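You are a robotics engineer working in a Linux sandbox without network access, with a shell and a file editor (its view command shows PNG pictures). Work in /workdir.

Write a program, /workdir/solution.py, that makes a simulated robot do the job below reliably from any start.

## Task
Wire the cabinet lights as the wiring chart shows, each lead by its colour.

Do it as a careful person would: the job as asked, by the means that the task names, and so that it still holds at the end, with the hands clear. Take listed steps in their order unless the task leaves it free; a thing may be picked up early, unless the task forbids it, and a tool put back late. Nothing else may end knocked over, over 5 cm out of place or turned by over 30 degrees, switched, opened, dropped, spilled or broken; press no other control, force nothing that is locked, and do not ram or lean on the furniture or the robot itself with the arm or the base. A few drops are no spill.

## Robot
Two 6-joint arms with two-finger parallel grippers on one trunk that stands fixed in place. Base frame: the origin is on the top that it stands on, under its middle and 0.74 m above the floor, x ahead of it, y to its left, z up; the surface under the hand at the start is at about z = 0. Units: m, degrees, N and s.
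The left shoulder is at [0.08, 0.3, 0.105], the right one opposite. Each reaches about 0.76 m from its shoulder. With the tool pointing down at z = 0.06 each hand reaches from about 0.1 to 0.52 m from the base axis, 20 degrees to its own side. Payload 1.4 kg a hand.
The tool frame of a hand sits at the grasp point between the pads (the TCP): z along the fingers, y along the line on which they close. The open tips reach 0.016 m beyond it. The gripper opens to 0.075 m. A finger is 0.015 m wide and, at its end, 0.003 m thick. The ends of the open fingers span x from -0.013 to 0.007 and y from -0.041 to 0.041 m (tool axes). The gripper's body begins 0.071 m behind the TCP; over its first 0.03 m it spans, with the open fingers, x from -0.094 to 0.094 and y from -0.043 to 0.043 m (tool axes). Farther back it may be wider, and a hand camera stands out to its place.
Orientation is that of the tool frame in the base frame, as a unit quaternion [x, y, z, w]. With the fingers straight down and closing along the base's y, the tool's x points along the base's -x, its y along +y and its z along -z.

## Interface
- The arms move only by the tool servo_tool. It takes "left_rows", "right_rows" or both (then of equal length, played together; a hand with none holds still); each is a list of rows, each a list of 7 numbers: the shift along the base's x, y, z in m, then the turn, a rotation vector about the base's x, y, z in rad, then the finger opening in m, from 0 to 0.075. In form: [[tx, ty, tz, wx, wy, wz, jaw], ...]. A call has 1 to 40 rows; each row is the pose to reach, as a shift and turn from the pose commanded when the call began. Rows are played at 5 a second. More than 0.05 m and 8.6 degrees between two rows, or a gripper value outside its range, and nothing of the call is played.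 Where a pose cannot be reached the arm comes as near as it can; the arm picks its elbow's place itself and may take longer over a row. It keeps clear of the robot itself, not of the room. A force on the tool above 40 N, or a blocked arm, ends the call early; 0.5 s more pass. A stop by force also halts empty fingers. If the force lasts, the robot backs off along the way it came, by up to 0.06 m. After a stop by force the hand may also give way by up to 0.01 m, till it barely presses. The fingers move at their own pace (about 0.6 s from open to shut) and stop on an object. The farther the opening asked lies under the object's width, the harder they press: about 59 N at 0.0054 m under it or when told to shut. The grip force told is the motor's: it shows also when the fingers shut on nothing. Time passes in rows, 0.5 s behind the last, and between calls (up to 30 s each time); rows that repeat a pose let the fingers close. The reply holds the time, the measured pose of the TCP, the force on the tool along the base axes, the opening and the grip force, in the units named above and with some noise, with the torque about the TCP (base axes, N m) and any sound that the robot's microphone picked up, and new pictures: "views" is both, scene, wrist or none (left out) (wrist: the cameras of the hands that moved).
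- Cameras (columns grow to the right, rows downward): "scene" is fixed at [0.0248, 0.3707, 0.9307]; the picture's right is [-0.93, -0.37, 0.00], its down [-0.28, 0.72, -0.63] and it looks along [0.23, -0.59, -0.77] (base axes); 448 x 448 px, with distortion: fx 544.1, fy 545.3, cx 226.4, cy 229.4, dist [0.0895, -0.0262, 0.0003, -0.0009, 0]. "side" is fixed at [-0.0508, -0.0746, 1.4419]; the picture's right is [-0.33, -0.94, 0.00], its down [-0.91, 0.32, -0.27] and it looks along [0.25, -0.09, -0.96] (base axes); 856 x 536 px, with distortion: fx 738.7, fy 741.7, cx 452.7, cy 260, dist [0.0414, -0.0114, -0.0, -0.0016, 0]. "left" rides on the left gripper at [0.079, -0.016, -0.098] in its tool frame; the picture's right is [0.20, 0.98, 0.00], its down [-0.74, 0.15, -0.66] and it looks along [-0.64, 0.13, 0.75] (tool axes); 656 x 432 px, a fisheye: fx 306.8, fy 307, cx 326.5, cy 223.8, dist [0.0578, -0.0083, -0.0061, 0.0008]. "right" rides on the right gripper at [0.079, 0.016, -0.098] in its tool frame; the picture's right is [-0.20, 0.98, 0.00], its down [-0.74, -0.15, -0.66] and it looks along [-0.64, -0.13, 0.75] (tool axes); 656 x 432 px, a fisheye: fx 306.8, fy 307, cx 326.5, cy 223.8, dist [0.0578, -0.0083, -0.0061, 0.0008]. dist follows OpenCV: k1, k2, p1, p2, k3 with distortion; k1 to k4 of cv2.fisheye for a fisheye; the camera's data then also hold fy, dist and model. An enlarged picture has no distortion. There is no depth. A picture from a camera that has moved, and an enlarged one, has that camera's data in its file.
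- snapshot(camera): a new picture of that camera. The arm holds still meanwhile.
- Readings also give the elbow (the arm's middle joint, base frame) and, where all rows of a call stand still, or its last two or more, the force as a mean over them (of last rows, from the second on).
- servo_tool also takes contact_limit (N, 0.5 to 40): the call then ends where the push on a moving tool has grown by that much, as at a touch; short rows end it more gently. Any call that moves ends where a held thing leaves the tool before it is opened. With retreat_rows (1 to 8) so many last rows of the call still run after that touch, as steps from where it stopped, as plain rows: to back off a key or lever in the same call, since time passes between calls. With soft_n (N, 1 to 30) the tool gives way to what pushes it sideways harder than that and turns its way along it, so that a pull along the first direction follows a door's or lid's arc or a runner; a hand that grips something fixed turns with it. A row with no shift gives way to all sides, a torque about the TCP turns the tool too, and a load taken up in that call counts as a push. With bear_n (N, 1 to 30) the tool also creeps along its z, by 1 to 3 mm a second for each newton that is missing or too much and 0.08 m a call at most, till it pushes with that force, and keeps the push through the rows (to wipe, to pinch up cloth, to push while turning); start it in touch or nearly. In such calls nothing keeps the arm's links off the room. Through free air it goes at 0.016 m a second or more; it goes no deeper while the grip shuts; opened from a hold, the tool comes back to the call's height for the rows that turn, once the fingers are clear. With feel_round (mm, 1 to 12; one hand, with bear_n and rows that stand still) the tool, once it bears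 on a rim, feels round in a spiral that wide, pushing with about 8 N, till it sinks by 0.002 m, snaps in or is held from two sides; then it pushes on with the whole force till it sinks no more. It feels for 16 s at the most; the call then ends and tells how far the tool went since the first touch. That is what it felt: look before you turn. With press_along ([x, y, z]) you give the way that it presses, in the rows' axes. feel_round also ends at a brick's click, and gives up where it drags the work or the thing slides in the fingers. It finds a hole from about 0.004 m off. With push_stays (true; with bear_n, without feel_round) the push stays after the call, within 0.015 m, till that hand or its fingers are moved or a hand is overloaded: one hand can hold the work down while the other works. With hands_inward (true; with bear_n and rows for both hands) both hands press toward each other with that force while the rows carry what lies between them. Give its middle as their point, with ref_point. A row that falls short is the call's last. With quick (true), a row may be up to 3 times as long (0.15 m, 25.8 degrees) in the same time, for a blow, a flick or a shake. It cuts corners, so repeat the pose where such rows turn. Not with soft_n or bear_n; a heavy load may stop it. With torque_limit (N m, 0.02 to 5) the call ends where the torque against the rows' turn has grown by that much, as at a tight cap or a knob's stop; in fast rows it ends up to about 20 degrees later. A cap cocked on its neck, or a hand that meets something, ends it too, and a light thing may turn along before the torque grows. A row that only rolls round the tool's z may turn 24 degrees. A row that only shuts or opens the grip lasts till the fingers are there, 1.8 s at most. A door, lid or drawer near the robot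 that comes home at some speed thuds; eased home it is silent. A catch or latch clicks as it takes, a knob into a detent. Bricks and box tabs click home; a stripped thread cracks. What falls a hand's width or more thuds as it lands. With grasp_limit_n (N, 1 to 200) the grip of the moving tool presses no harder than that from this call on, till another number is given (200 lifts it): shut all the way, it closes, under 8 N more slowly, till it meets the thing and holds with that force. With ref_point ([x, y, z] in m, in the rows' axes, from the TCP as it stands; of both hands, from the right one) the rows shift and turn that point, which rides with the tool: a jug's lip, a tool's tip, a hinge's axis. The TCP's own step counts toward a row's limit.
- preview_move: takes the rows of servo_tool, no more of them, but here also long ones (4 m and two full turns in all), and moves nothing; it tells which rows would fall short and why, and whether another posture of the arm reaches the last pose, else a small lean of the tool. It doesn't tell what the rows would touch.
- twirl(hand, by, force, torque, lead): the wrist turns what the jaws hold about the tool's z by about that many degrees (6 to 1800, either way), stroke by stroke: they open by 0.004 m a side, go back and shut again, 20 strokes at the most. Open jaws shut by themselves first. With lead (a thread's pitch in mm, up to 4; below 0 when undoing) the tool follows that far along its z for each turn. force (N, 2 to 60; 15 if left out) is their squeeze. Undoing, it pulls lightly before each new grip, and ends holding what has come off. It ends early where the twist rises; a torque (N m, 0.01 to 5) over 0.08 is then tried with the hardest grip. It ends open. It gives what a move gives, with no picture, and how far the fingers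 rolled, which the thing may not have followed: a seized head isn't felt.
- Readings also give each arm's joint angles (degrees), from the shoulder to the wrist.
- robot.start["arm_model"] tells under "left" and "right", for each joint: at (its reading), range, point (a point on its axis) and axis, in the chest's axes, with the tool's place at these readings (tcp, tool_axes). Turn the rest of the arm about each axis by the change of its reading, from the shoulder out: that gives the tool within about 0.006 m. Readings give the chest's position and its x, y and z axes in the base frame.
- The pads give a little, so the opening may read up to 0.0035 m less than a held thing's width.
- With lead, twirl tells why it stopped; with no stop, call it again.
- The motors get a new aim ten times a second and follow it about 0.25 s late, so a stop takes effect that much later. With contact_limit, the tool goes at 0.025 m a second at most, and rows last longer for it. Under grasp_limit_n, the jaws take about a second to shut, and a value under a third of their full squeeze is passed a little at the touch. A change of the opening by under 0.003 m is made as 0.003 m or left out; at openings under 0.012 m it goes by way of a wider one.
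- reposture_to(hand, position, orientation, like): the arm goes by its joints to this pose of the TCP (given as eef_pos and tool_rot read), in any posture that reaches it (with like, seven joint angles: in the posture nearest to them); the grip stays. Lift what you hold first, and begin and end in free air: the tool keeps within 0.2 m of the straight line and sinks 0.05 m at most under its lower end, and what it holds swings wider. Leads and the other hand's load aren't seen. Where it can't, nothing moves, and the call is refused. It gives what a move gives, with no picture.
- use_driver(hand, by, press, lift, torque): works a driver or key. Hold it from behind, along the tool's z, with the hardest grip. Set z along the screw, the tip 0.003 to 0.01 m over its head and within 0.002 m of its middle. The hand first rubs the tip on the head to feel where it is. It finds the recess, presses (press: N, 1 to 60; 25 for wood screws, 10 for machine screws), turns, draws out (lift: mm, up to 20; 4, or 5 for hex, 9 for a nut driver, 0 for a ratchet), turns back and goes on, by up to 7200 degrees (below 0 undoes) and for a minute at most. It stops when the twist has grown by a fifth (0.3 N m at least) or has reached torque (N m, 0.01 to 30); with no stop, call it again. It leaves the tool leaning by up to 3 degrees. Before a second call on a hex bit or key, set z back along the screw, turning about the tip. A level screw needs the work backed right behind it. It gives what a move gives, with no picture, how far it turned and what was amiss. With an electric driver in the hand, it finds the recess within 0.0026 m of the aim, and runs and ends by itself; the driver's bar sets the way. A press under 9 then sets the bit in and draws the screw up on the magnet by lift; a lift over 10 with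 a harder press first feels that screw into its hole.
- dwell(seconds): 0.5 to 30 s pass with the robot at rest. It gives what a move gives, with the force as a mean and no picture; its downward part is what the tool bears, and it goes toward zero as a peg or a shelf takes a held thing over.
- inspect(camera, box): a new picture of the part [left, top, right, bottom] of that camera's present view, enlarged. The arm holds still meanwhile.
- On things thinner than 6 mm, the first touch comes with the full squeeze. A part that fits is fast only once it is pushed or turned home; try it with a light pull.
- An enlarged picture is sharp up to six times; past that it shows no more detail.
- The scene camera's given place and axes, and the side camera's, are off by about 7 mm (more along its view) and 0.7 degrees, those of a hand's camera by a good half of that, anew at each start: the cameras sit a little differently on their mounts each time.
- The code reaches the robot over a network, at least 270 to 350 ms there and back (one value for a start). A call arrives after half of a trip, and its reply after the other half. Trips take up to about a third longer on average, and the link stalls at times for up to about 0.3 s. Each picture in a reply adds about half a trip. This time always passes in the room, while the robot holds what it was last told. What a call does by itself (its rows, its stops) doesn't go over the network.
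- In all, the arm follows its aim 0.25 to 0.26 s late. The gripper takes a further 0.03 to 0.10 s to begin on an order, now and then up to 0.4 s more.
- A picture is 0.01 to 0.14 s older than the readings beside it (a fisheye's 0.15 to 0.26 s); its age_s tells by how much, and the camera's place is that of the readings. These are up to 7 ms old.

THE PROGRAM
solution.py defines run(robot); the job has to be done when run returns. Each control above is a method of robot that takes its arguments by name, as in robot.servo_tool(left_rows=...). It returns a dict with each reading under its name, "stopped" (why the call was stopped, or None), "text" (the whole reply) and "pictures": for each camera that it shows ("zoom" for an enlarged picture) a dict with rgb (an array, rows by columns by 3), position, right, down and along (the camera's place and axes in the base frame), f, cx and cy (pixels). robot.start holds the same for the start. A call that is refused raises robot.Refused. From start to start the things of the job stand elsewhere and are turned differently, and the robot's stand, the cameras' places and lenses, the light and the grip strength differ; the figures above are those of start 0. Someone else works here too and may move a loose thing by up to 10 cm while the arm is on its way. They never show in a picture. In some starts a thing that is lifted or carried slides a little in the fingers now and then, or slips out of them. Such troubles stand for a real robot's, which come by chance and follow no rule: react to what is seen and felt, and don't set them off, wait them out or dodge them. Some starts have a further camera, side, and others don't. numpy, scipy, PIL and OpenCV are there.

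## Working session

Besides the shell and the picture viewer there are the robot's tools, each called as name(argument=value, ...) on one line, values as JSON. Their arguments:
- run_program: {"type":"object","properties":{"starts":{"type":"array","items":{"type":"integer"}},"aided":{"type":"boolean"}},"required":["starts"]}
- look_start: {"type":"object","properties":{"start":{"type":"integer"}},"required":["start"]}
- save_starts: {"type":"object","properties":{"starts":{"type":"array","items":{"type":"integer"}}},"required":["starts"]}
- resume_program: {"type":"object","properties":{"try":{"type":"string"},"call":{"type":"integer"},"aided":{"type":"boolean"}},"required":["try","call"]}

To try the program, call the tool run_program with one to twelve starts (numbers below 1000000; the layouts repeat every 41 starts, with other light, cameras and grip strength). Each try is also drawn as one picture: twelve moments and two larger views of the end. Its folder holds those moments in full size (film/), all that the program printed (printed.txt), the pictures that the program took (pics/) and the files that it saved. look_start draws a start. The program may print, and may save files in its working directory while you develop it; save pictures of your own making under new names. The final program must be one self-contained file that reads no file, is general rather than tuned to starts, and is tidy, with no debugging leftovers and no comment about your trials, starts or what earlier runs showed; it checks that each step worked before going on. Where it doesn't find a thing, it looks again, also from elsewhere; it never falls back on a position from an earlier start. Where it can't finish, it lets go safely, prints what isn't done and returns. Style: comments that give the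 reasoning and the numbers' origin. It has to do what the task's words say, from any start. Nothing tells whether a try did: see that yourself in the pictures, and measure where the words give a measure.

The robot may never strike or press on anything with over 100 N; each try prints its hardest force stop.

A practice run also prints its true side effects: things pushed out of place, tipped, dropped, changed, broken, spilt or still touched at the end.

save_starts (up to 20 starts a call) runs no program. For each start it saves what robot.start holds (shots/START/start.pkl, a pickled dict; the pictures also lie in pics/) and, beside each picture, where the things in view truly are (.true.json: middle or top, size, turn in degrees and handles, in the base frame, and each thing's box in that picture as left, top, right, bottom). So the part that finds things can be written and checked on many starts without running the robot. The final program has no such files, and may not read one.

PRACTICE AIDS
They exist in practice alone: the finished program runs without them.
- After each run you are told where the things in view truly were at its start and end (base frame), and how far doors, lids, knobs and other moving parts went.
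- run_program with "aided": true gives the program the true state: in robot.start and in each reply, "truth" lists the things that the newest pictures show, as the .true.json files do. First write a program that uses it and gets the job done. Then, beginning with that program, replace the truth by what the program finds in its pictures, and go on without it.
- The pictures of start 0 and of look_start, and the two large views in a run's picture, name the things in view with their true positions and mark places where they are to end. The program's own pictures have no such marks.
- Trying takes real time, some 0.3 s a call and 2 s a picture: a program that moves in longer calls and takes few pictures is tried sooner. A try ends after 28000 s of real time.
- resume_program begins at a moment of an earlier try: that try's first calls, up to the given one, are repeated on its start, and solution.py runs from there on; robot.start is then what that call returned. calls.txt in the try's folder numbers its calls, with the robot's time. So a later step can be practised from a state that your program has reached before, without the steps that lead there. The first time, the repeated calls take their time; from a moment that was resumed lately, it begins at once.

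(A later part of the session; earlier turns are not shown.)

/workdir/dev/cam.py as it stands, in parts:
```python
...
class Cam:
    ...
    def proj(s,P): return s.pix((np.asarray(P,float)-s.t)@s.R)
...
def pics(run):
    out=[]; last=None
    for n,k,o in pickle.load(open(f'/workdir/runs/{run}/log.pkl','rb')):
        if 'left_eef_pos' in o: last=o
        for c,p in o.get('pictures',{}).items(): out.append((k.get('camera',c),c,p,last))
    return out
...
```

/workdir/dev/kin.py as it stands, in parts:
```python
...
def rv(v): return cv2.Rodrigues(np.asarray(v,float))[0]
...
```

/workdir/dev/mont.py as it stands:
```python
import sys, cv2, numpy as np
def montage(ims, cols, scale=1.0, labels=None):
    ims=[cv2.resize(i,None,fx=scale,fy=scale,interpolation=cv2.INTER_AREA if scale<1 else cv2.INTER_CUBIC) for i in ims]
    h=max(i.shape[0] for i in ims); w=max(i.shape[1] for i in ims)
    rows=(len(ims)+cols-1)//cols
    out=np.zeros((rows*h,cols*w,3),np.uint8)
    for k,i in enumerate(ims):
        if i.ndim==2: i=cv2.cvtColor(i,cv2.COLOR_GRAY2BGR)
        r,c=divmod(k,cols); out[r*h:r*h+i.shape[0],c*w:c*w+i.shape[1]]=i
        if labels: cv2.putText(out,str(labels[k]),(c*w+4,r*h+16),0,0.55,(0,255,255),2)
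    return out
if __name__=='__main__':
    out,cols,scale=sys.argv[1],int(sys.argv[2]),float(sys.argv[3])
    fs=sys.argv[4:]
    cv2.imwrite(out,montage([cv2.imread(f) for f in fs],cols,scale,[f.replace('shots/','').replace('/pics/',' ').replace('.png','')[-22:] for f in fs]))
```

View /workdir/dev/m.png

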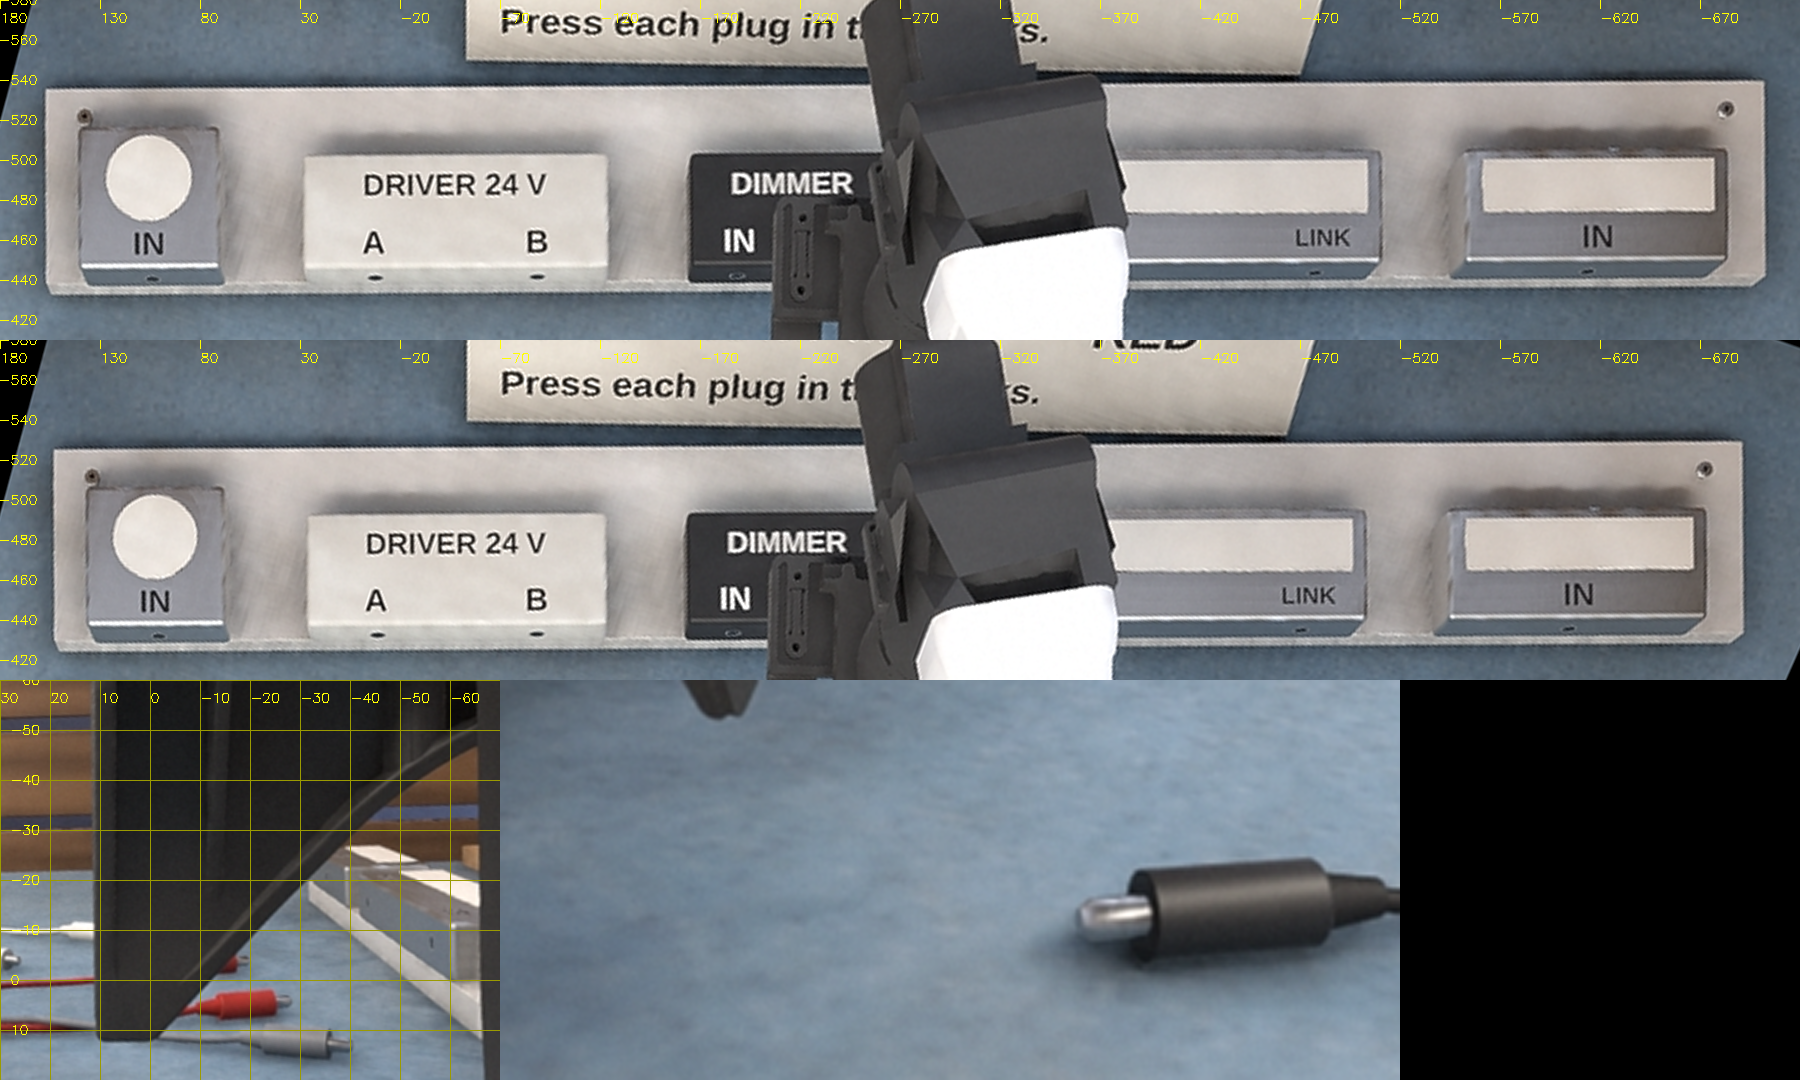

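```bash
cd /workdir; cat > dev/ba.py <<'E'
import sys; sys.path.insert(0,'/workdir/dev')
from cam import *
from scipy.spatial.transform import Rotation as Rot
from scipy.ndimage import map_coordinates
from scipy.optimize import least_squares
G0=dict(bx=-4,bz=10,bd=96,bl=430,br=-430,top=36,sz=23,r=3,
 s_l=410,s_r=340,s_d=70,d_l=300,d_r=150,d_d=56,m_l=110,m_r=20,l_l=-20,l_r=-230,h_l=-270,h_r=-400,l_d=56,
 k0=375,k1=265,k2=185,k3=85,k4=45,k5=-50,k6=-205,k7=-335,
 fx0=25,fx1=51,fl_l=-26,fl_r=-224,fh_l=-277,fh_r=-393,fz=36.5,cx=44,cr=21,sr=3)
def units(G): return [(G['s_l'],G['s_r'],G['s_d']),(G['d_l'],G['d_r'],G['d_d']),(G['m_l'],G['m_r'],G['d_d']),(G['l_l'],G['l_r'],G['l_d']),(G['h_l'],G['h_r'],G['l_d'])]
def samples(G):
    """rows: point(3), dir(3), a(3), b(3), radius, kind"""
    S=[]
    def seg(p,q,n,a,b,r,kind):
        p=np.array(p,float);q=np.array(q,float);d=(q-p)/np.linalg.norm(q-p)
        for t in (np.arange(n)+0.5)/n: S.append([*(p+t*(q-p)),*d,*a,*b,r,kind])
    X,Y,Z=np.eye(3)
    seg([G['bx'],G['bl'],0],[G['bx'],G['br'],0],170,-X,-Z,0,0)
    seg([G['bd'],G['bl'],G['bz']],[G['bd'],G['br'],G['bz']],100,X,Z,0,0)
    for y,s in((G['bl'],1),(G['br'],-1)):
        seg([G['bx'],y,G['bz']],[G['bd'],y,G['bz']],20,s*Y,Z,0,0)
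        seg([G['bx'],y,0],[G['bd'],y,0],20,s*Y,-Z,0,0)
        seg([G['bx'],y,2],[G['bx'],y,8],3,s*Y,-X,0,0)
    r=G['r'];t=G['top']-r;b=G['bz']+r
    for i,(l,rr,d) in enumerate(units(G)):
        kind=(2,3,1,2,2)[i]; n=(16,30,20,40,26)[i]
        l-=r;rr+=r;d-=r
        seg([r,l,b],[r,rr,b],n,-X,-Z,r,kind); seg([d,l,t],[d,rr,t],n,X,Z,r,kind)
        for y,s in((l,1),(rr,-1)):
            seg([r,y,b],[r,y,t],6,s*Y,-X,r,kind); seg([d,y,b],[d,y,t],6,s*Y,X,r,kind)
            seg([r,y,t],[d,y,t],12,s*Y,Z,r,kind); seg([r,y,b],[d,y,b],12,s*Y,-Z,r,kind)
    for l,rr,n in((G['fl_l'],G['fl_r'],40),(G['fh_l'],G['fh_r'],24)):
        z=G['fz']
        seg([G['fx0'],l,z],[G['fx0'],rr,z],n,-X,0*X,0,4); seg([G['fx1'],l,z],[G['fx1'],rr,z],n,X,0*X,0,4)
        seg([G['fx0'],l,z],[G['fx1'],l,z],7,Y,0*X,0,4); seg([G['fx0'],rr,z],[G['fx1'],rr,z],7,-Y,0*X,0,4)
    for a in np.arange(28)*2*np.pi/28:
        o=np.array([np.cos(a),np.sin(a),0]); S.append([*(np.array([G['cx'],G['k0'],G['fz']])+G['cr']*o),*np.cross(Z,o),*o,0,0,0,0,4])
    for k in range(8):
        for a in np.arange(12)*2*np.pi/12:
            o=np.array([0,np.cos(a),np.sin(a)]); S.append([*(np.array([0,G[f'k{k}'],G['sz']])+G['sr']*o),*np.cross(X,o),*o,0,0,0,0,5])
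    S=np.array(S); S[:,:3]/=1000; S[:,12]/=1000
    return S
def outline(S,t):
    P,d,a,b,r=S[:,:3],S[:,3:6],S[:,6:9],S[:,9:12],S[:,12]
    n=np.cross(d,P-t); n/=np.linalg.norm(n,axis=1)[:,None]; n*=np.sign(((a+b)*n).sum(1))[:,None]
    ok=((a*n).sum(1)>-0.02)&((b*n).sum(1)>-0.02)
    return P+r[:,None]*n,n,ok
def hidden(P,t,G):
    hid=np.zeros(len(P),bool); D=t-P
    for l,r,d in units(G):
        lo=np.array([1.3,r+1.3,G['bz']])/1000; hi=np.array([d-1.3,l-1.3,G['top']-1.3])/1000
        a=(lo-P)/D;b=(hi-P)/D; t0=np.minimum(a,b).max(1);t1=np.maximum(a,b).min(1)
        hid|=(t1>t0)&(t0>0.03)
    return hid
def fingermask(p,o,h,margin=9):
    c=Cam(p); R=Rot.from_quat(o[h+'_tool_rot']).as_matrix(); t=np.array(o[h+'_eef_pos']); w=o[h+'_grip_width']/2
    m=np.zeros(p['rgb'].shape[:2],np.uint8)
    hulls=[[(x,s*(w+y),z) for x,y,z in((.008,0,.017),(-.006,0,.017),(.008,.004,.017),(.008,0,-.071),(.008,.034,-.05),(-.07,0,-.055),(-.07,.02,-.055))] for s in(1,-1)]
    hulls.append([(x,y,z) for x in(.012,-.09) for y in(-.08,.08) for z in(-.06,-.12)])
    for H in hulls:
        H=np.array(H); H=np.concatenate([H[i]+np.linspace(0,1,6)[:,None]*(H[j]-H[i]) for i in range(len(H)) for j in range(i)])
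        uv=c.proj(H@R.T+t); cv2.fillConvexPoly(m,cv2.convexHull(np.clip(uv,-3000,3000).astype(np.int32)),1)
    k=int(margin*c.f[0]/307)*2+1
    m=cv2.dilate(m,cv2.getStructuringElement(cv2.MORPH_ELLIPSE,(k,k)))
    if c.model=='fisheye':
        v,u=np.indices(m.shape); m[np.hypot(u-c.c[0],v-c.c[1])>340]=1
    m[:4]=m[-4:]=1;m[:,:4]=m[:,-4:]=1
    return m
def feat(rgb):
    f=np.log(cv2.GaussianBlur(rgb.astype(np.float32),(0,0),0.7)+12)
    return f.mean(2),f[...,2]-f[...,0]
def measure(c,F,mask,G,reach):
    S=samples(G); P,n,ok=outline(S,c.t); ok&=~hidden(P,c.t,G)
    uv=c.proj(P); H,W=mask.shape
    ok&=(uv[:,0]>0)&(uv[:,0]<W-1)&(uv[:,1]>0)&(uv[:,1]<H-1)&(((P-c.t)@c.R)[:,2]>0.02)&(np.linalg.norm(P-c.t,axis=1)<0.35)
    idx=np.where(ok)[0]; idx=idx[mask[uv[idx,1].astype(int),uv[idx,0].astype(int)]==0]
    P,n,uv,S=P[idx],n[idx],uv[idx],S[idx]
    T=c.proj(P+1e-4*S[:,3:6])-uv; T/=np.linalg.norm(T,axis=1)[:,None]; N=np.c_[T[:,1],-T[:,0]]; N*=np.sign(((c.proj(P+1e-4*n)-uv)*N).sum(1))[:,None]
    s=np.arange(-reach,reach+.01,0.5)
    def prof(I,ds):
        q=uv[:,None]+(s+ds)[None,:,None]*N[:,None]
        return sum(map_coordinates(I,[q[...,1]+k*T[:,1:],q[...,0]+k*T[:,:1]],order=1) for k in(-1,0,1))/3
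    gl=prof(F[0],.75)-prof(F[0],-.75); gb=prof(F[1],.75)-prof(F[1],-.75); k=S[:,13:14]
    g=np.where(k==0,np.maximum(gb,0)*1.0+np.maximum(-gl,0)*0.5,np.where(k==4,-gl,np.where(k==3,np.abs(gl)*0,np.where(k==2,gl-gb,gl))))
    j=g[:,1:-1].argmax(1)+1; i=np.arange(len(j)); a,b,d=g[i,j-1],g[i,j],g[i,j+1]
    off=s[j]+0.25*(a-d)/np.minimum(a-2*b+d,-1e-9); good=(b>0.04)&(b>=a)&(b>=d)
    return idx[good],(uv+off[:,None]*N)[good],N[good],np.minimum(b[good],0.15)/0.15
def setpose(c,R0,t0,piv,x):
    Q=rv(x[:3]); c.R=Q@R0; c.t=piv+Q@(t0-piv)+x[3:]
def res(c,S,m):
    idx,q,N,w=m; P,_,_=outline(S[idx],c.t); return ((c.proj(P)-q)*N).sum(1)*w
class View:
    def __init__(s,h,ps,o,rail):
        s.h=h; s.o=o; Q=rv([0,0,-rail[2]]); T=np.array([rail[0],rail[1],0])
        s.c=[Cam(p) for p in ps]; s.F=[feat(p['rgb']) for p in ps]; s.m=[fingermask(p,o,h) for p in ps]
        s.R0=Q@s.c[0].R; s.t0=Q@(s.c[0].t-T); s.piv=Q@(np.array(o[h+'_eef_pos'])-T); s.x=np.zeros(6); s.set(s.x)
    def set(s,x):
        for c in s.c: setpose(c,s.R0,s.t0,s.piv,x)
    def meas(s,G,reach,n=2): s.set(s.x); s.M=[measure(c,F,m,G,reach*(1 if c.model else 1.5)) for c,F,m in list(zip(s.c,s.F,s.m))[:n]]
    def res(s,S,x): s.set(x); return np.concatenate([res(c,S,m) for c,m in zip(s.c,s.M)])
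    def fit(s,G,reaches):
        S=samples(G)
        for r in reaches:
            s.meas(G,r,1 if r>5 else 2)
            s.x=least_squares(lambda x:np.r_[s.res(S,x),x[:3]/0.06*max(r/6,.3),x[3:]/0.008*max(r/6,.3)],s.x,loss='cauchy',f_scale=max(r/5,.4),x_scale=[.01]*3+[.001]*3).x
        s.set(s.x)
    def draw(s,G,k):
        im=s.c[k].rgb[...,::-1].copy(); im[s.m[k]>0]=im[s.m[k]>0]//2+60
        c=s.c[k]; S=samples(G); P,n,ok=outline(S,c.t); ok&=~hidden(P,c.t,G)&(((P-c.t)@c.R)[:,2]>0.02)
        for u in c.proj(P[ok]): cv2.circle(im,tuple(np.clip(np.round(u),-999,9999).astype(int)),1,(0,0,255),-1)
        return im
if __name__=='__main__':
    from mont import montage
    P=pics('005_start0'); V=[]
    for i in range(0,44,2):
        v=View(P[i][0],[P[i][2],P[i+1][2]],P[i][3],(0.439,-0.2725,np.radians(0.25)))
        v.fit(G0,[24,16,10,6,4]); V.append(v); print(i//2,v.h,np.round(np.degrees(v.x[:3]),1),np.round(v.x[3:]*1000,1))
    pickle.dump([v.x for v in V],open('dev/x.pkl','wb'))
    cv2.imwrite('dev/m.png',montage([V[i].draw(G0,0) for i in(0,3,5,8,13,19)],3,1))
E
python3 dev/ba.py
```

```text
0 right [ 2.4 -4.5  0.1] [ -0.8  10.3 -10.2]
1 right [ 1.8  2.  -1.1] [-2.4 12.2 -4. ]
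2 right [ 2.4  3.5 -0.5] [ 1.8 14.8 -3.7]
3 right [ 1.9  1.8 -1.1] [-2.5 12.8 -2.9]
4 right [ 2.6  1.8 -0.5] [ 4.5 15.3 -4.9]
5 right [ 2.1  1.7 -1.2] [ 0.1 12.7 -2.4]
6 right [ 1.6 -0.4 -2.5] [ 16.6  -7.6 -12.6]
7 right [ 2.7  1.8 -1. ] [-1.5 11.3  1.5]
8 right [ 2.2 -1.3 -1.6] [14.4 -4.2 -9.4]
9 right [ 3.3  0.9 -0.8] [ 2.3  7.6 -1.3]
10 right [  2.4 -14.2  -1.2] [ 19.9 -10.  -19.1]
11 right [ 2.9 -0.1 -1. ] [ 2.7  9.5 -2.9]
12 right [ 1.6 -1.9 -2.8] [13.9  5.6 -8. ]
13 right [ 3.3  0.2 -0.8] [ 0.5 10.4  1.3]
14 right [ 2.5 -1.8 -1. ] [13.9 11.4 -7.2]
15 right [ 2.3 -0.9 -1.3] [ 2.2 11.7 -2.1]
16 left [ 1.1 -5.7 -1.5] [ -2.1  18.3 -14.6]
17 left [-1.1 18.4 -2.8] [ 4.9 22.8 42.5]
18 left [  1.1 -19.8  -2.9] [ -3.2  -9.5 -24.5]
19 left [ 1.4  4.3 -1.8] [-3.  18.  -3.8]
20 left [ 4.8 10.   2.1] [-17.9 -21.   17.3]
21 left [ 1.   3.4 -2.4] [-0.5 21.6 -8.6]
```

View /workdir/dev/m.png

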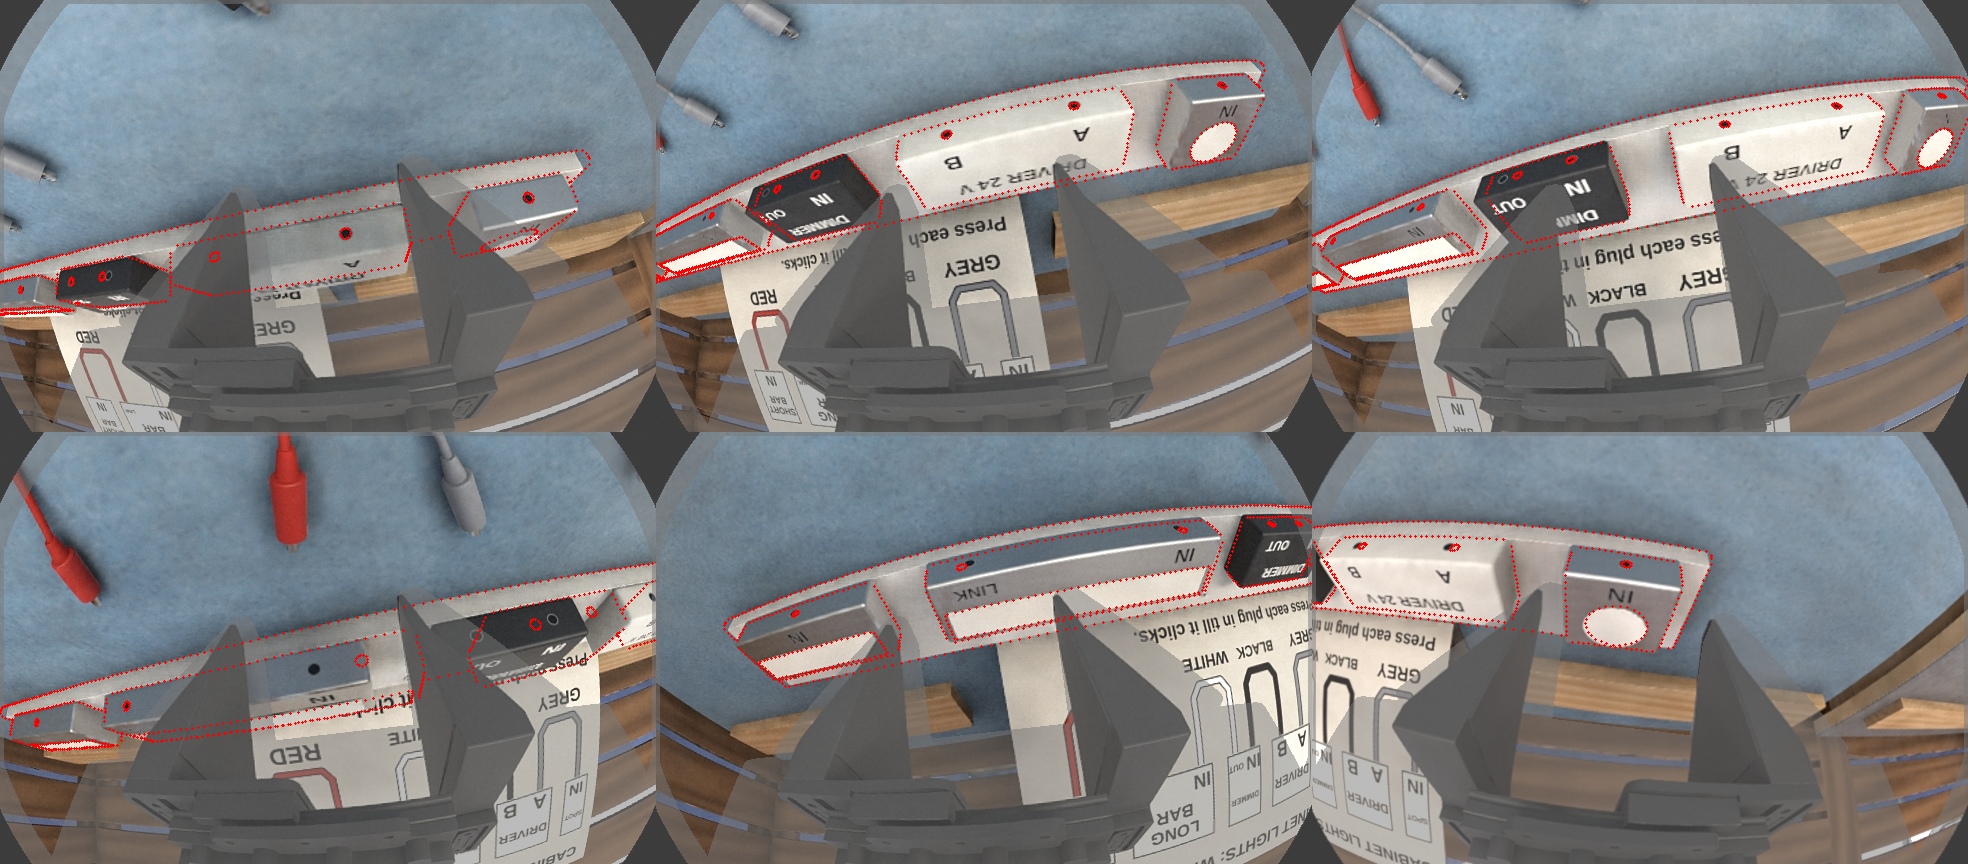

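```bash
cd /workdir; cat > dev/ba2.py <<'E'
from ba import *
from mont import montage
from scipy.sparse import lil_matrix
P=pics('005_start0'); V=[]; X=pickle.load(open('dev/x.pkl','rb'))
for i in range(0,44,2):
    v=View(P[i][0],[P[i][2],P[i+1][2]],P[i][3],(0.439,-0.2725,np.radians(0.25))); v.x=X[i//2|1].copy(); V.append(v)
V[17].x=V[19].x.copy(); V[16].x=V[19].x.copy()
G=dict(G0); G.update(k4=35,k5=-54,k6=-200)
keys=[k for k in G if k not in('k3',)]
def ba(V,G,reach):
    for v in V: v.meas(G,reach)
    def f(z):
        g=dict(G); g.update(zip(keys,z[:len(keys)])); S=samples(g); xs=z[len(keys):].reshape(-1,6)
        r=[v.res(S,x) for v,x in zip(V,xs)]
        # scale from the arm's own travel
        pr=[np.r_[(x[:3]-xs[[w.h==v.h for w in V],:3].mean(0))/0.04,(x[3:]-xs[[w.h==v.h for w in V],3:].mean(0))/0.004] for v,x in zip(V,xs)]
        return np.concatenate(r+pr+[(z[:len(keys)]-np.array([G[k] for k in keys]))/10,[(g['bl']-g['br']-860)*5]])
    z0=np.r_[[G[k] for k in keys],np.concatenate([v.x for v in V])]
    z=z0.copy(); sc=np.r_[np.ones(len(keys))*.01,np.tile([1e-4]*3+[1e-5]*3,len(V))]
    for it in range(4):
        r=f(z); J=np.array([(f(z+sc*e)-r) for e in np.eye(len(z))]).T
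        w=1/(1+(r/max(reach/6,.4))**2); w[-(6*len(V)+len(keys)+1):]=1
        z-=sc*np.linalg.solve(J.T@(J*w[:,None]),J.T@(w*r))
    G.update(zip(keys,z[:len(keys)]))
    for v,x in zip(V,z[len(keys):].reshape(-1,6)): v.x=x; v.set(x)
    print(reach,np.median(np.abs(r)),{k:round(float(v),1) for k,v in G.items()},flush=True)
H=V[1::2]
for v in H: v.fit(G,[8,5])
for r in(6,4,3): ba(H,G,r)
for i in range(0,22,2): V[i].x=V[i+1].x.copy(); V[i].fit(G,[10,7,5,4])
for r in(4,3,2,2): ba(V,G,r)
for i,v in enumerate(V): print(i,v.h,np.round(np.degrees(v.x[:3]),1),np.round(v.x[3:]*1000,1),v.o[v.h+'_joint angles'])
pickle.dump((G,[v.x for v in V]),open('dev/G.pkl','wb'))
cv2.imwrite('dev/m.png',montage([V[i].draw(G,1) for i in(4,8,9,13,15,19)],3,1))
E
time python3 dev/ba2.py
```

```text
6 0.34417247549648766 {'bx': 2.2, 'bz': 14.8, 'bd': 100.8, 'bl': 430.5, 'br': -429.5, 'top': 43.6, 'sz': 29.3, 'r': 4.9, 's_l': 410.7, 's_r': 339.7, 's_d': 70.5, 'd_l': 300.0, 'd_r': 150.0, 'd_d': 56.9, 'm_l': 109.3, 'm_r': 14.9, 'l_l': -26.3, 'l_r': -230.5, 'h_l': -269.5, 'h_r': -400.2, 'l_d': 57.4, 'k0': 375.2, 'k1': 265.1, 'k2': 184.7, 'k3': 85.0, 'k4': 33.0, 'k5': -57.1, 'k6': -200.0, 'k7': -334.7, 'fx0': 24.2, 'fx1': 50.6, 'fl_l': -30.6, 'fl_r': -222.1, 'fh_l': -277.5, 'fh_r': -391.7, 'fz': 44.4, 'cx': 44.0, 'cr': 21.1, 'sr': 2.9}
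4 0.3300870337309695 {'bx': 2.6, 'bz': 15.1, 'bd': 100.9, 'bl': 430.0, 'br': -430.0, 'top': 44.1, 'sz': 29.8, 'r': 5.0, 's_l': 410.3, 's_r': 339.1, 's_d': 70.0, 'd_l': 300.0, 'd_r': 150.0, 'd_d': 56.7, 'm_l': 109.3, 'm_r': 14.6, 'l_l': -28.2, 'l_r': -230.8, 'h_l': -269.7, 'h_r': -400.5, 'l_d': 57.3, 'k0': 374.8, 'k1': 264.6, 'k2': 184.4, 'k3': 85.0, 'k4': 32.8, 'k5': -59.1, 'k6': -200.2, 'k7': -335.0, 'fx0': 24.1, 'fx1': 50.5, 'fl_l': -33.5, 'fl_r': -222.3, 'fh_l': -277.8, 'fh_r': -392.0, 'fz': 44.8, 'cx': 44.0, 'cr': 21.2, 'sr': 2.9}
3 0.322469465421629 {'bx': 2.7, 'bz': 15.2, 'bd': 100.8, 'bl': 429.6, 'br': -430.4, 'top': 44.1, 'sz': 29.9, 'r': 5.1, 's_l': 409.9, 's_r': 338.6, 's_d': 69.7, 'd_l': 300.0, 'd_r': 150.0, 'd_d': 56.6, 'm_l': 109.2, 'm_r': 14.8, 'l_l': -29.4, 'l_r': -231.0, 'h_l': -270.0, 'h_r': -400.9, 'l_d': 57.4, 'k0': 374.4, 'k1': 264.3, 'k2': 184.2, 'k3': 85.0, 'k4': 32.8, 'k5': -60.5, 'k6': -200.4, 'k7': -335.3, 'fx0': 24.2, 'fx1': 50.5, 'fl_l': -38.5, 'fl_r': -222.5, 'fh_l': -278.1, 'fh_r': -392.3, 'fz': 44.8, 'cx': 44.1, 'cr': 21.1, 'sr': 2.9}
4 0.3238670385947394 {'bx': 2.5, 'bz': 15.3, 'bd': 100.3, 'bl': 429.3, 'br': -430.7, 'top': 43.9, 'sz': 29.6, 'r': 4.5, 's_l': 409.6, 's_r': 338.8, 's_d': 70.1, 'd_l': 300.0, 'd_r': 150.0, 'd_d': 56.1, 'm_l': 109.1, 'm_r': 14.9, 'l_l': -30.8, 'l_r': -231.2, 'h_l': -270.7, 'h_r': -401.1, 'l_d': 56.9, 'k0': 374.3, 'k1': 264.2, 'k2': 184.1, 'k3': 85.0, 'k4': 33.0, 'k5': -60.9, 'k6': -200.9, 'k7': -335.8, 'fx0': 24.2, 'fx1': 50.6, 'fl_l': -38.9, 'fl_r': -222.9, 'fh_l': -278.6, 'fh_r': -393.0, 'fz': 44.5, 'cx': 44.1, 'cr': 21.1, 'sr': 2.9}
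3 0.3084395668670053 {'bx': 2.5, 'bz': 15.4, 'bd': 100.2, 'bl': 429.3, 'br': -430.7, 'top': 44.0, 'sz': 29.6, 'r': 4.4, 's_l': 409.6, 's_r': 338.9, 's_d': 70.1, 'd_l': 300.0, 'd_r': 150.0, 'd_d': 56.0, 'm_l': 109.1, 'm_r': 15.0, 'l_l': -30.9, 'l_r': -231.1, 'h_l': -270.7, 'h_r': -401.1, 'l_d': 56.9, 'k0': 374.3, 'k1': 264.2, 'k2': 184.0, 'k3': 85.0, 'k4': 33.0, 'k5': -61.0, 'k6': -200.9, 'k7': -335.9, 'fx0': 24.1, 'fx1': 50.5, 'fl_l': -39.0, 'fl_r': -222.9, 'fh_l': -278.7, 'fh_r': -393.0, 'fz': 44.6, 'cx': 44.1, 'cr': 21.1, 'sr': 2.9}
2 0.28014131118379 {'bx': 2.5, 'bz': 15.5, 'bd': 100.2, 'bl': 429.5, 'br': -430.5, 'top': 44.0, 'sz': 29.7, 'r': 4.4, 's_l': 409.8, 's_r': 339.1, 's_d': 70.3, 'd_l': 300.0, 'd_r': 150.0, 'd_d': 56.0, 'm_l': 109.1, 'm_r': 15.1, 'l_l': -30.9, 'l_r': -230.9, 'h_l': -270.6, 'h_r': -400.9, 'l_d': 56.9, 'k0': 374.5, 'k1': 264.2, 'k2': 184.0, 'k3': 85.0, 'k4': 33.0, 'k5': -61.0, 'k6': -200.8, 'k7': -335.8, 'fx0': 24.1, 'fx1': 50.4, 'fl_l': -39.0, 'fl_r': -222.7, 'fh_l': -278.6, 'fh_r': -392.7, 'fz': 44.7, 'cx': 44.1, 'cr': 21.1, 'sr': 2.9}
2 0.26393008313322763 {'bx': 2.4, 'bz': 15.4, 'bd': 100.2, 'bl': 429.8, 'br': -430.2, 'top': 43.9, 'sz': 29.6, 'r': 4.4, 's_l': 410.0, 's_r': 339.3, 's_d': 70.4, 'd_l': 300.0, 'd_r': 150.0, 'd_d': 56.0, 'm_l': 109.1, 'm_r': 15.1, 'l_l': -30.9, 'l_r': -230.8, 'h_l': -270.5, 'h_r': -400.7, 'l_d': 56.9, 'k0': 374.7, 'k1': 264.3, 'k2': 184.0, 'k3': 85.0, 'k4': 33.0, 'k5': -60.9, 'k6': -200.7, 'k7': -335.7, 'fx0': 24.0, 'fx1': 50.3, 'fl_l': -38.9, 'fl_r': -222.6, 'fh_l': -278.5, 'fh_r': -392.6, 'fz': 44.7, 'cx': 44.1, 'cr': 21.1, 'sr': 2.9}
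0 right [ 2.1  1.7 -0.6] [-3.5 10.1  2.1] [42.2, 28.4, 0.0, 88.7, 44.4, 106.0, 39.0]
1 right [ 2.   1.2 -1. ] [-2.9 11.1  2.6] [38.6, 37.1, 0.0, 60.1, 67.4, 101.9, 38.4]
2 right [ 2.3  1.  -0.6] [-3.7 11.4  1.9] [35.2, 21.6, 0.0, 99.0, 40.2, 103.4, 32.5]
3 right [ 2.2  1.  -0.9] [-2.7 11.5  3.4] [32.1, 26.3, 0.0, 76.7, 60.0, 100.2, 31.1]
4 right [ 2.5  0.7 -0.7] [-2.1 10.6  3.1] [24.5, 12.4, 0.0, 110.9, 35.0, 100.3, 22.1]
5 right [ 2.2  0.5 -1.2] [-1.4 11.8  3.9] [20.7, 25.6, 0.0, 77.9, 66.0, 93.4, 20.4]
6 right [ 2.7  0.4 -0.7] [-1.1 11.6  3.6] [12.5, 7.2, 0.0, 117.7, 31.9, 94.6, 11.6]
7 right [ 2.4 -0.1 -1.2] [-0.4 12.1  3.4] [10.6, 21.0, 0.0, 83.9, 63.7, 92.5, 10.5]
8 right [ 2.7 -0.4 -0.7] [ 0.7 12.1  4.2] [-5.5, 5.8, 0.0, 119.5, 31.3, 88.0, -4.9]
9 right [ 2.7 -1.1 -1.4] [ 0.8 10.5  3.3] [-4.8, 19.4, 0.0, 86.1, 63.0, 88.2, -5.1]
10 right [ 2.7 -0.4 -0.8] [ 1.7 11.5  4.6] [-17.9, 8.9, 0.0, 115.5, 33.1, 83.6, -16.2]
11 right [ 2.6 -1.3 -1.3] [ 1.5 10.3  3.4] [-15.1, 22.6, 0.0, 81.7, 64.6, 86.4, -15.7]
12 right [ 2.6 -0.7 -1. ] [ 2.6 10.5  4.6] [-30.3, 16.2, 0.0, 106.5, 36.6, 78.6, -27.0]
13 right [ 2.5 -1.5 -1.4] [2.4 9.9 3.4] [-25.5, 29.4, 0.0, 71.2, 68.9, 84.9, -26.2]
14 right [ 2.5 -0.9 -1.1] [ 2.6 10.3  5.1] [-41.9, 28.9, 0.0, 88.2, 44.5, 74.8, -38.3]
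15 right [ 2.4 -1.7 -1.1] [ 2.7 10.   3.7] [-38.9, 37.6, 0.0, 59.6, 67.6, 77.9, -38.1]
16 left [ 0.6  2.7 -2.2] [-0.6 19.2 -3.3] [24.5, 12.0, 0.0, 111.4, 34.2, 99.6, 22.1]
17 left [ 0.4  2.5 -2.1] [-1.2 17.8 -1.8] [21.8, 17.6, 0.0, 89.3, 55.2, 97.7, 21.6]
18 left [ 1.2  2.6 -2. ] [ 0.2 21.7 -2.5] [33.9, 19.5, 0.0, 101.3, 38.9, 102.3, 30.7]
19 left [ 1.   2.6 -2.1] [-1.2 19.6 -1.8] [30.9, 25.8, 0.0, 78.4, 59.4, 100.1, 30.3]
20 left [ 1.8  2.6 -1.9] [ 0.6 21.9 -2.9] [41.8, 28.8, 0.0, 87.4, 45.2, 105.1, 38.4]
21 left [ 1.5  2.6 -2. ] [ 0.1 20.9 -2.5] [39.0, 37.1, 0.0, 60.6, 67.3, 102.5, 38.0]
real	1m16.148s
user	1m18.635s
sys	0m0.548s
```

View /workdir/dev/m.png

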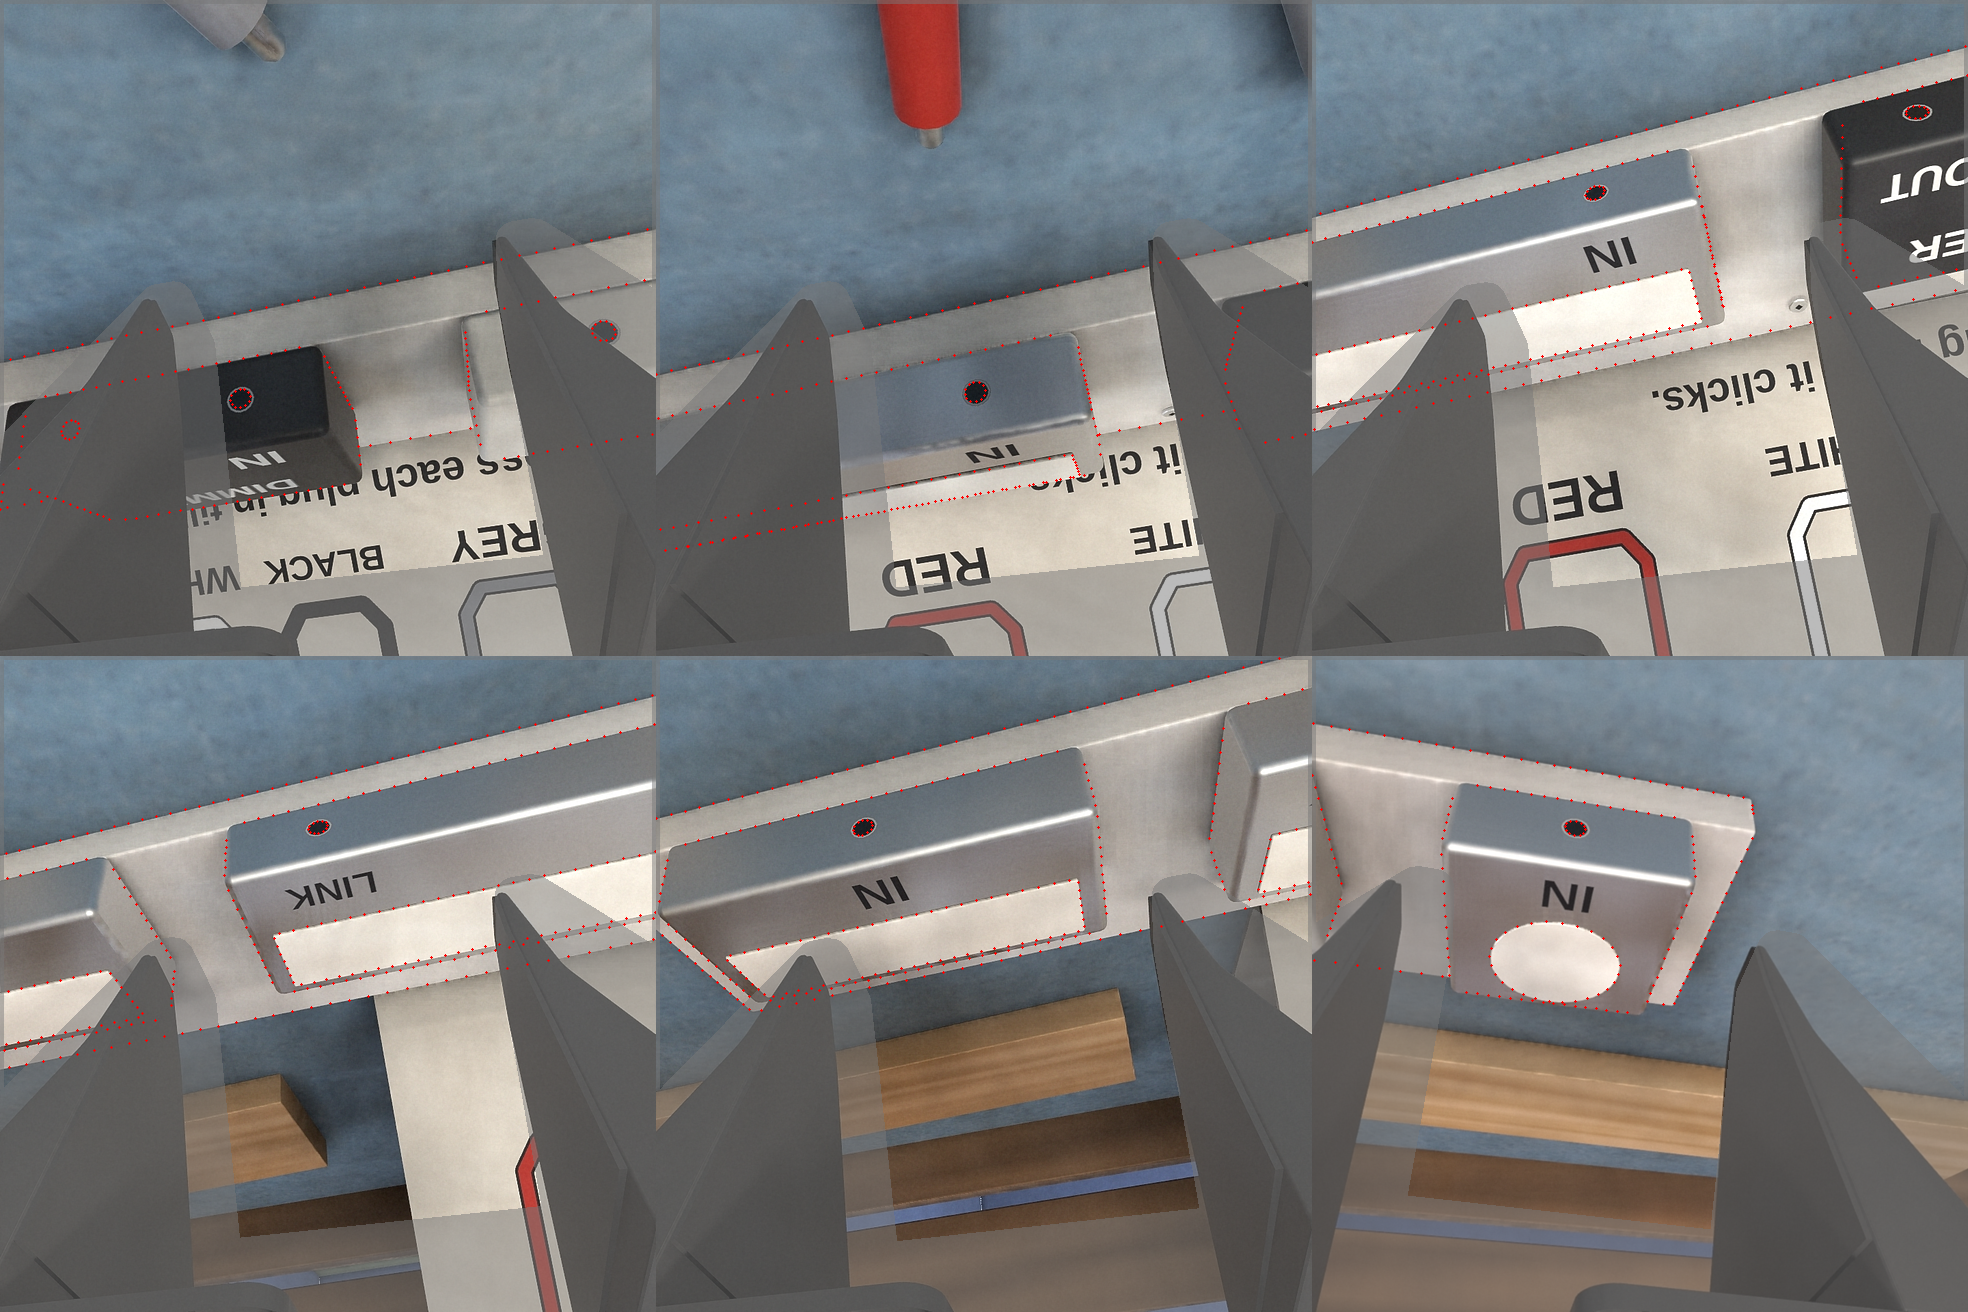

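```bash
cd /workdir; python3 - <<'E'
s=open('dev/ba.py').read()
s=s.replace("""    r=G['r'];t=G['top']-r;b=G['bz']+r
    for i,(l,rr,d) in enumerate(units(G)):
""","""    for i,(l,rr,d) in enumerate(units(G)):
        r=G.get('r%d'%(0,1,1,0,0)[i],G['r']);t=G['top']-r;b=G.get('ub',G['bz'])+r; f=G.get('f%d'%(0,1,1,0,0)[i],0)+r
""").replace("seg([r,l,b],[r,rr,b]","seg([f,l,b],[f,rr,b]").replace("seg([r,y,b],[r,y,t]","seg([f,y,b],[f,y,t]").replace("seg([r,y,t],[d,y,t]","seg([f,y,t],[d,y,t]").replace("seg([r,y,b],[d,y,b]","seg([f,y,b],[d,y,b]")
open('dev/ba.py','w').write(s)
s=open('dev/ba2.py').read()
a=s.index("V[17].x=");b=s.index("def ba(")
s=s[:a]+"""G,X=pickle.load(open('dev/G.pkl','rb'))
for v,x in zip(V,X): v.x=x+[0,0,0,0,0.0008,0]
fix=dict(s_l=410,s_r=340,d_l=300,d_r=150,m_l=110,m_r=10,l_l=-30,l_r=-230,h_l=-270,h_r=-400,k0=375,k1=265,k2=185,k3=86,k4=34,k5=-60,k6=-200,k7=-335)
G.update(fix); G.update(r0=3,r1=3,ub=15.5,f0=1,f1=1,fl_l=-38,fl_r=-222,fh_l=-278,fh_r=-392,bl=430,br=-430)
keys=[k for k in G if k not in ('k0','k7','d_l','d_r','r')]
"""+s[b:]
a=s.index("H=V[1::2]");b=s.index("for i,v in enumerate(V)")
s=s[:a]+"for r in(3,2,2,1.5): ba(V,G,r)\n"+"pickle.dump((G,[v.x for v in V]),open('dev/G2.pkl','wb'))\n"
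s=s.replace(",[(g['bl']-g['br']-860)*5]]","]").replace("+len(keys)+1)","+len(keys))")
open('dev/ba3.py','w').write(s)
E
python3 dev/ba3.py | tail -1
```

```text
1.5 0.20268280065151645 {'bx': 2.3, 'bz': 15.2, 'bd': 100.4, 'bl': 430.2, 'br': -429.7, 'top': 43.3, 'sz': 29.5, 'r': 4.4, 's_l': 410.0, 's_r': 340.2, 's_d': 70.5, 'd_l': 300.0, 'd_r': 150.0, 'd_d': 55.9, 'm_l': 109.3, 'm_r': 9.6, 'l_l': -30.5, 'l_r': -229.6, 'h_l': -269.9, 'h_r': -399.4, 'l_d': 56.2, 'k0': 375.0, 'k1': 264.5, 'k2': 184.3, 'k3': 85.4, 'k4': 33.6, 'k5': -60.3, 'k6': -199.9, 'k7': -335.0, 'fx0': 24.0, 'fx1': 50.2, 'fl_l': -38.2, 'fl_r': -221.8, 'fh_l': -277.8, 'fh_r': -391.9, 'fz': 44.6, 'cx': 44.1, 'cr': 21.1, 'sr': 2.8, 'r0': 2.3, 'r1': 3.3, 'ub': 15.7, 'f0': 0.8, 'f1': 0.5}
```

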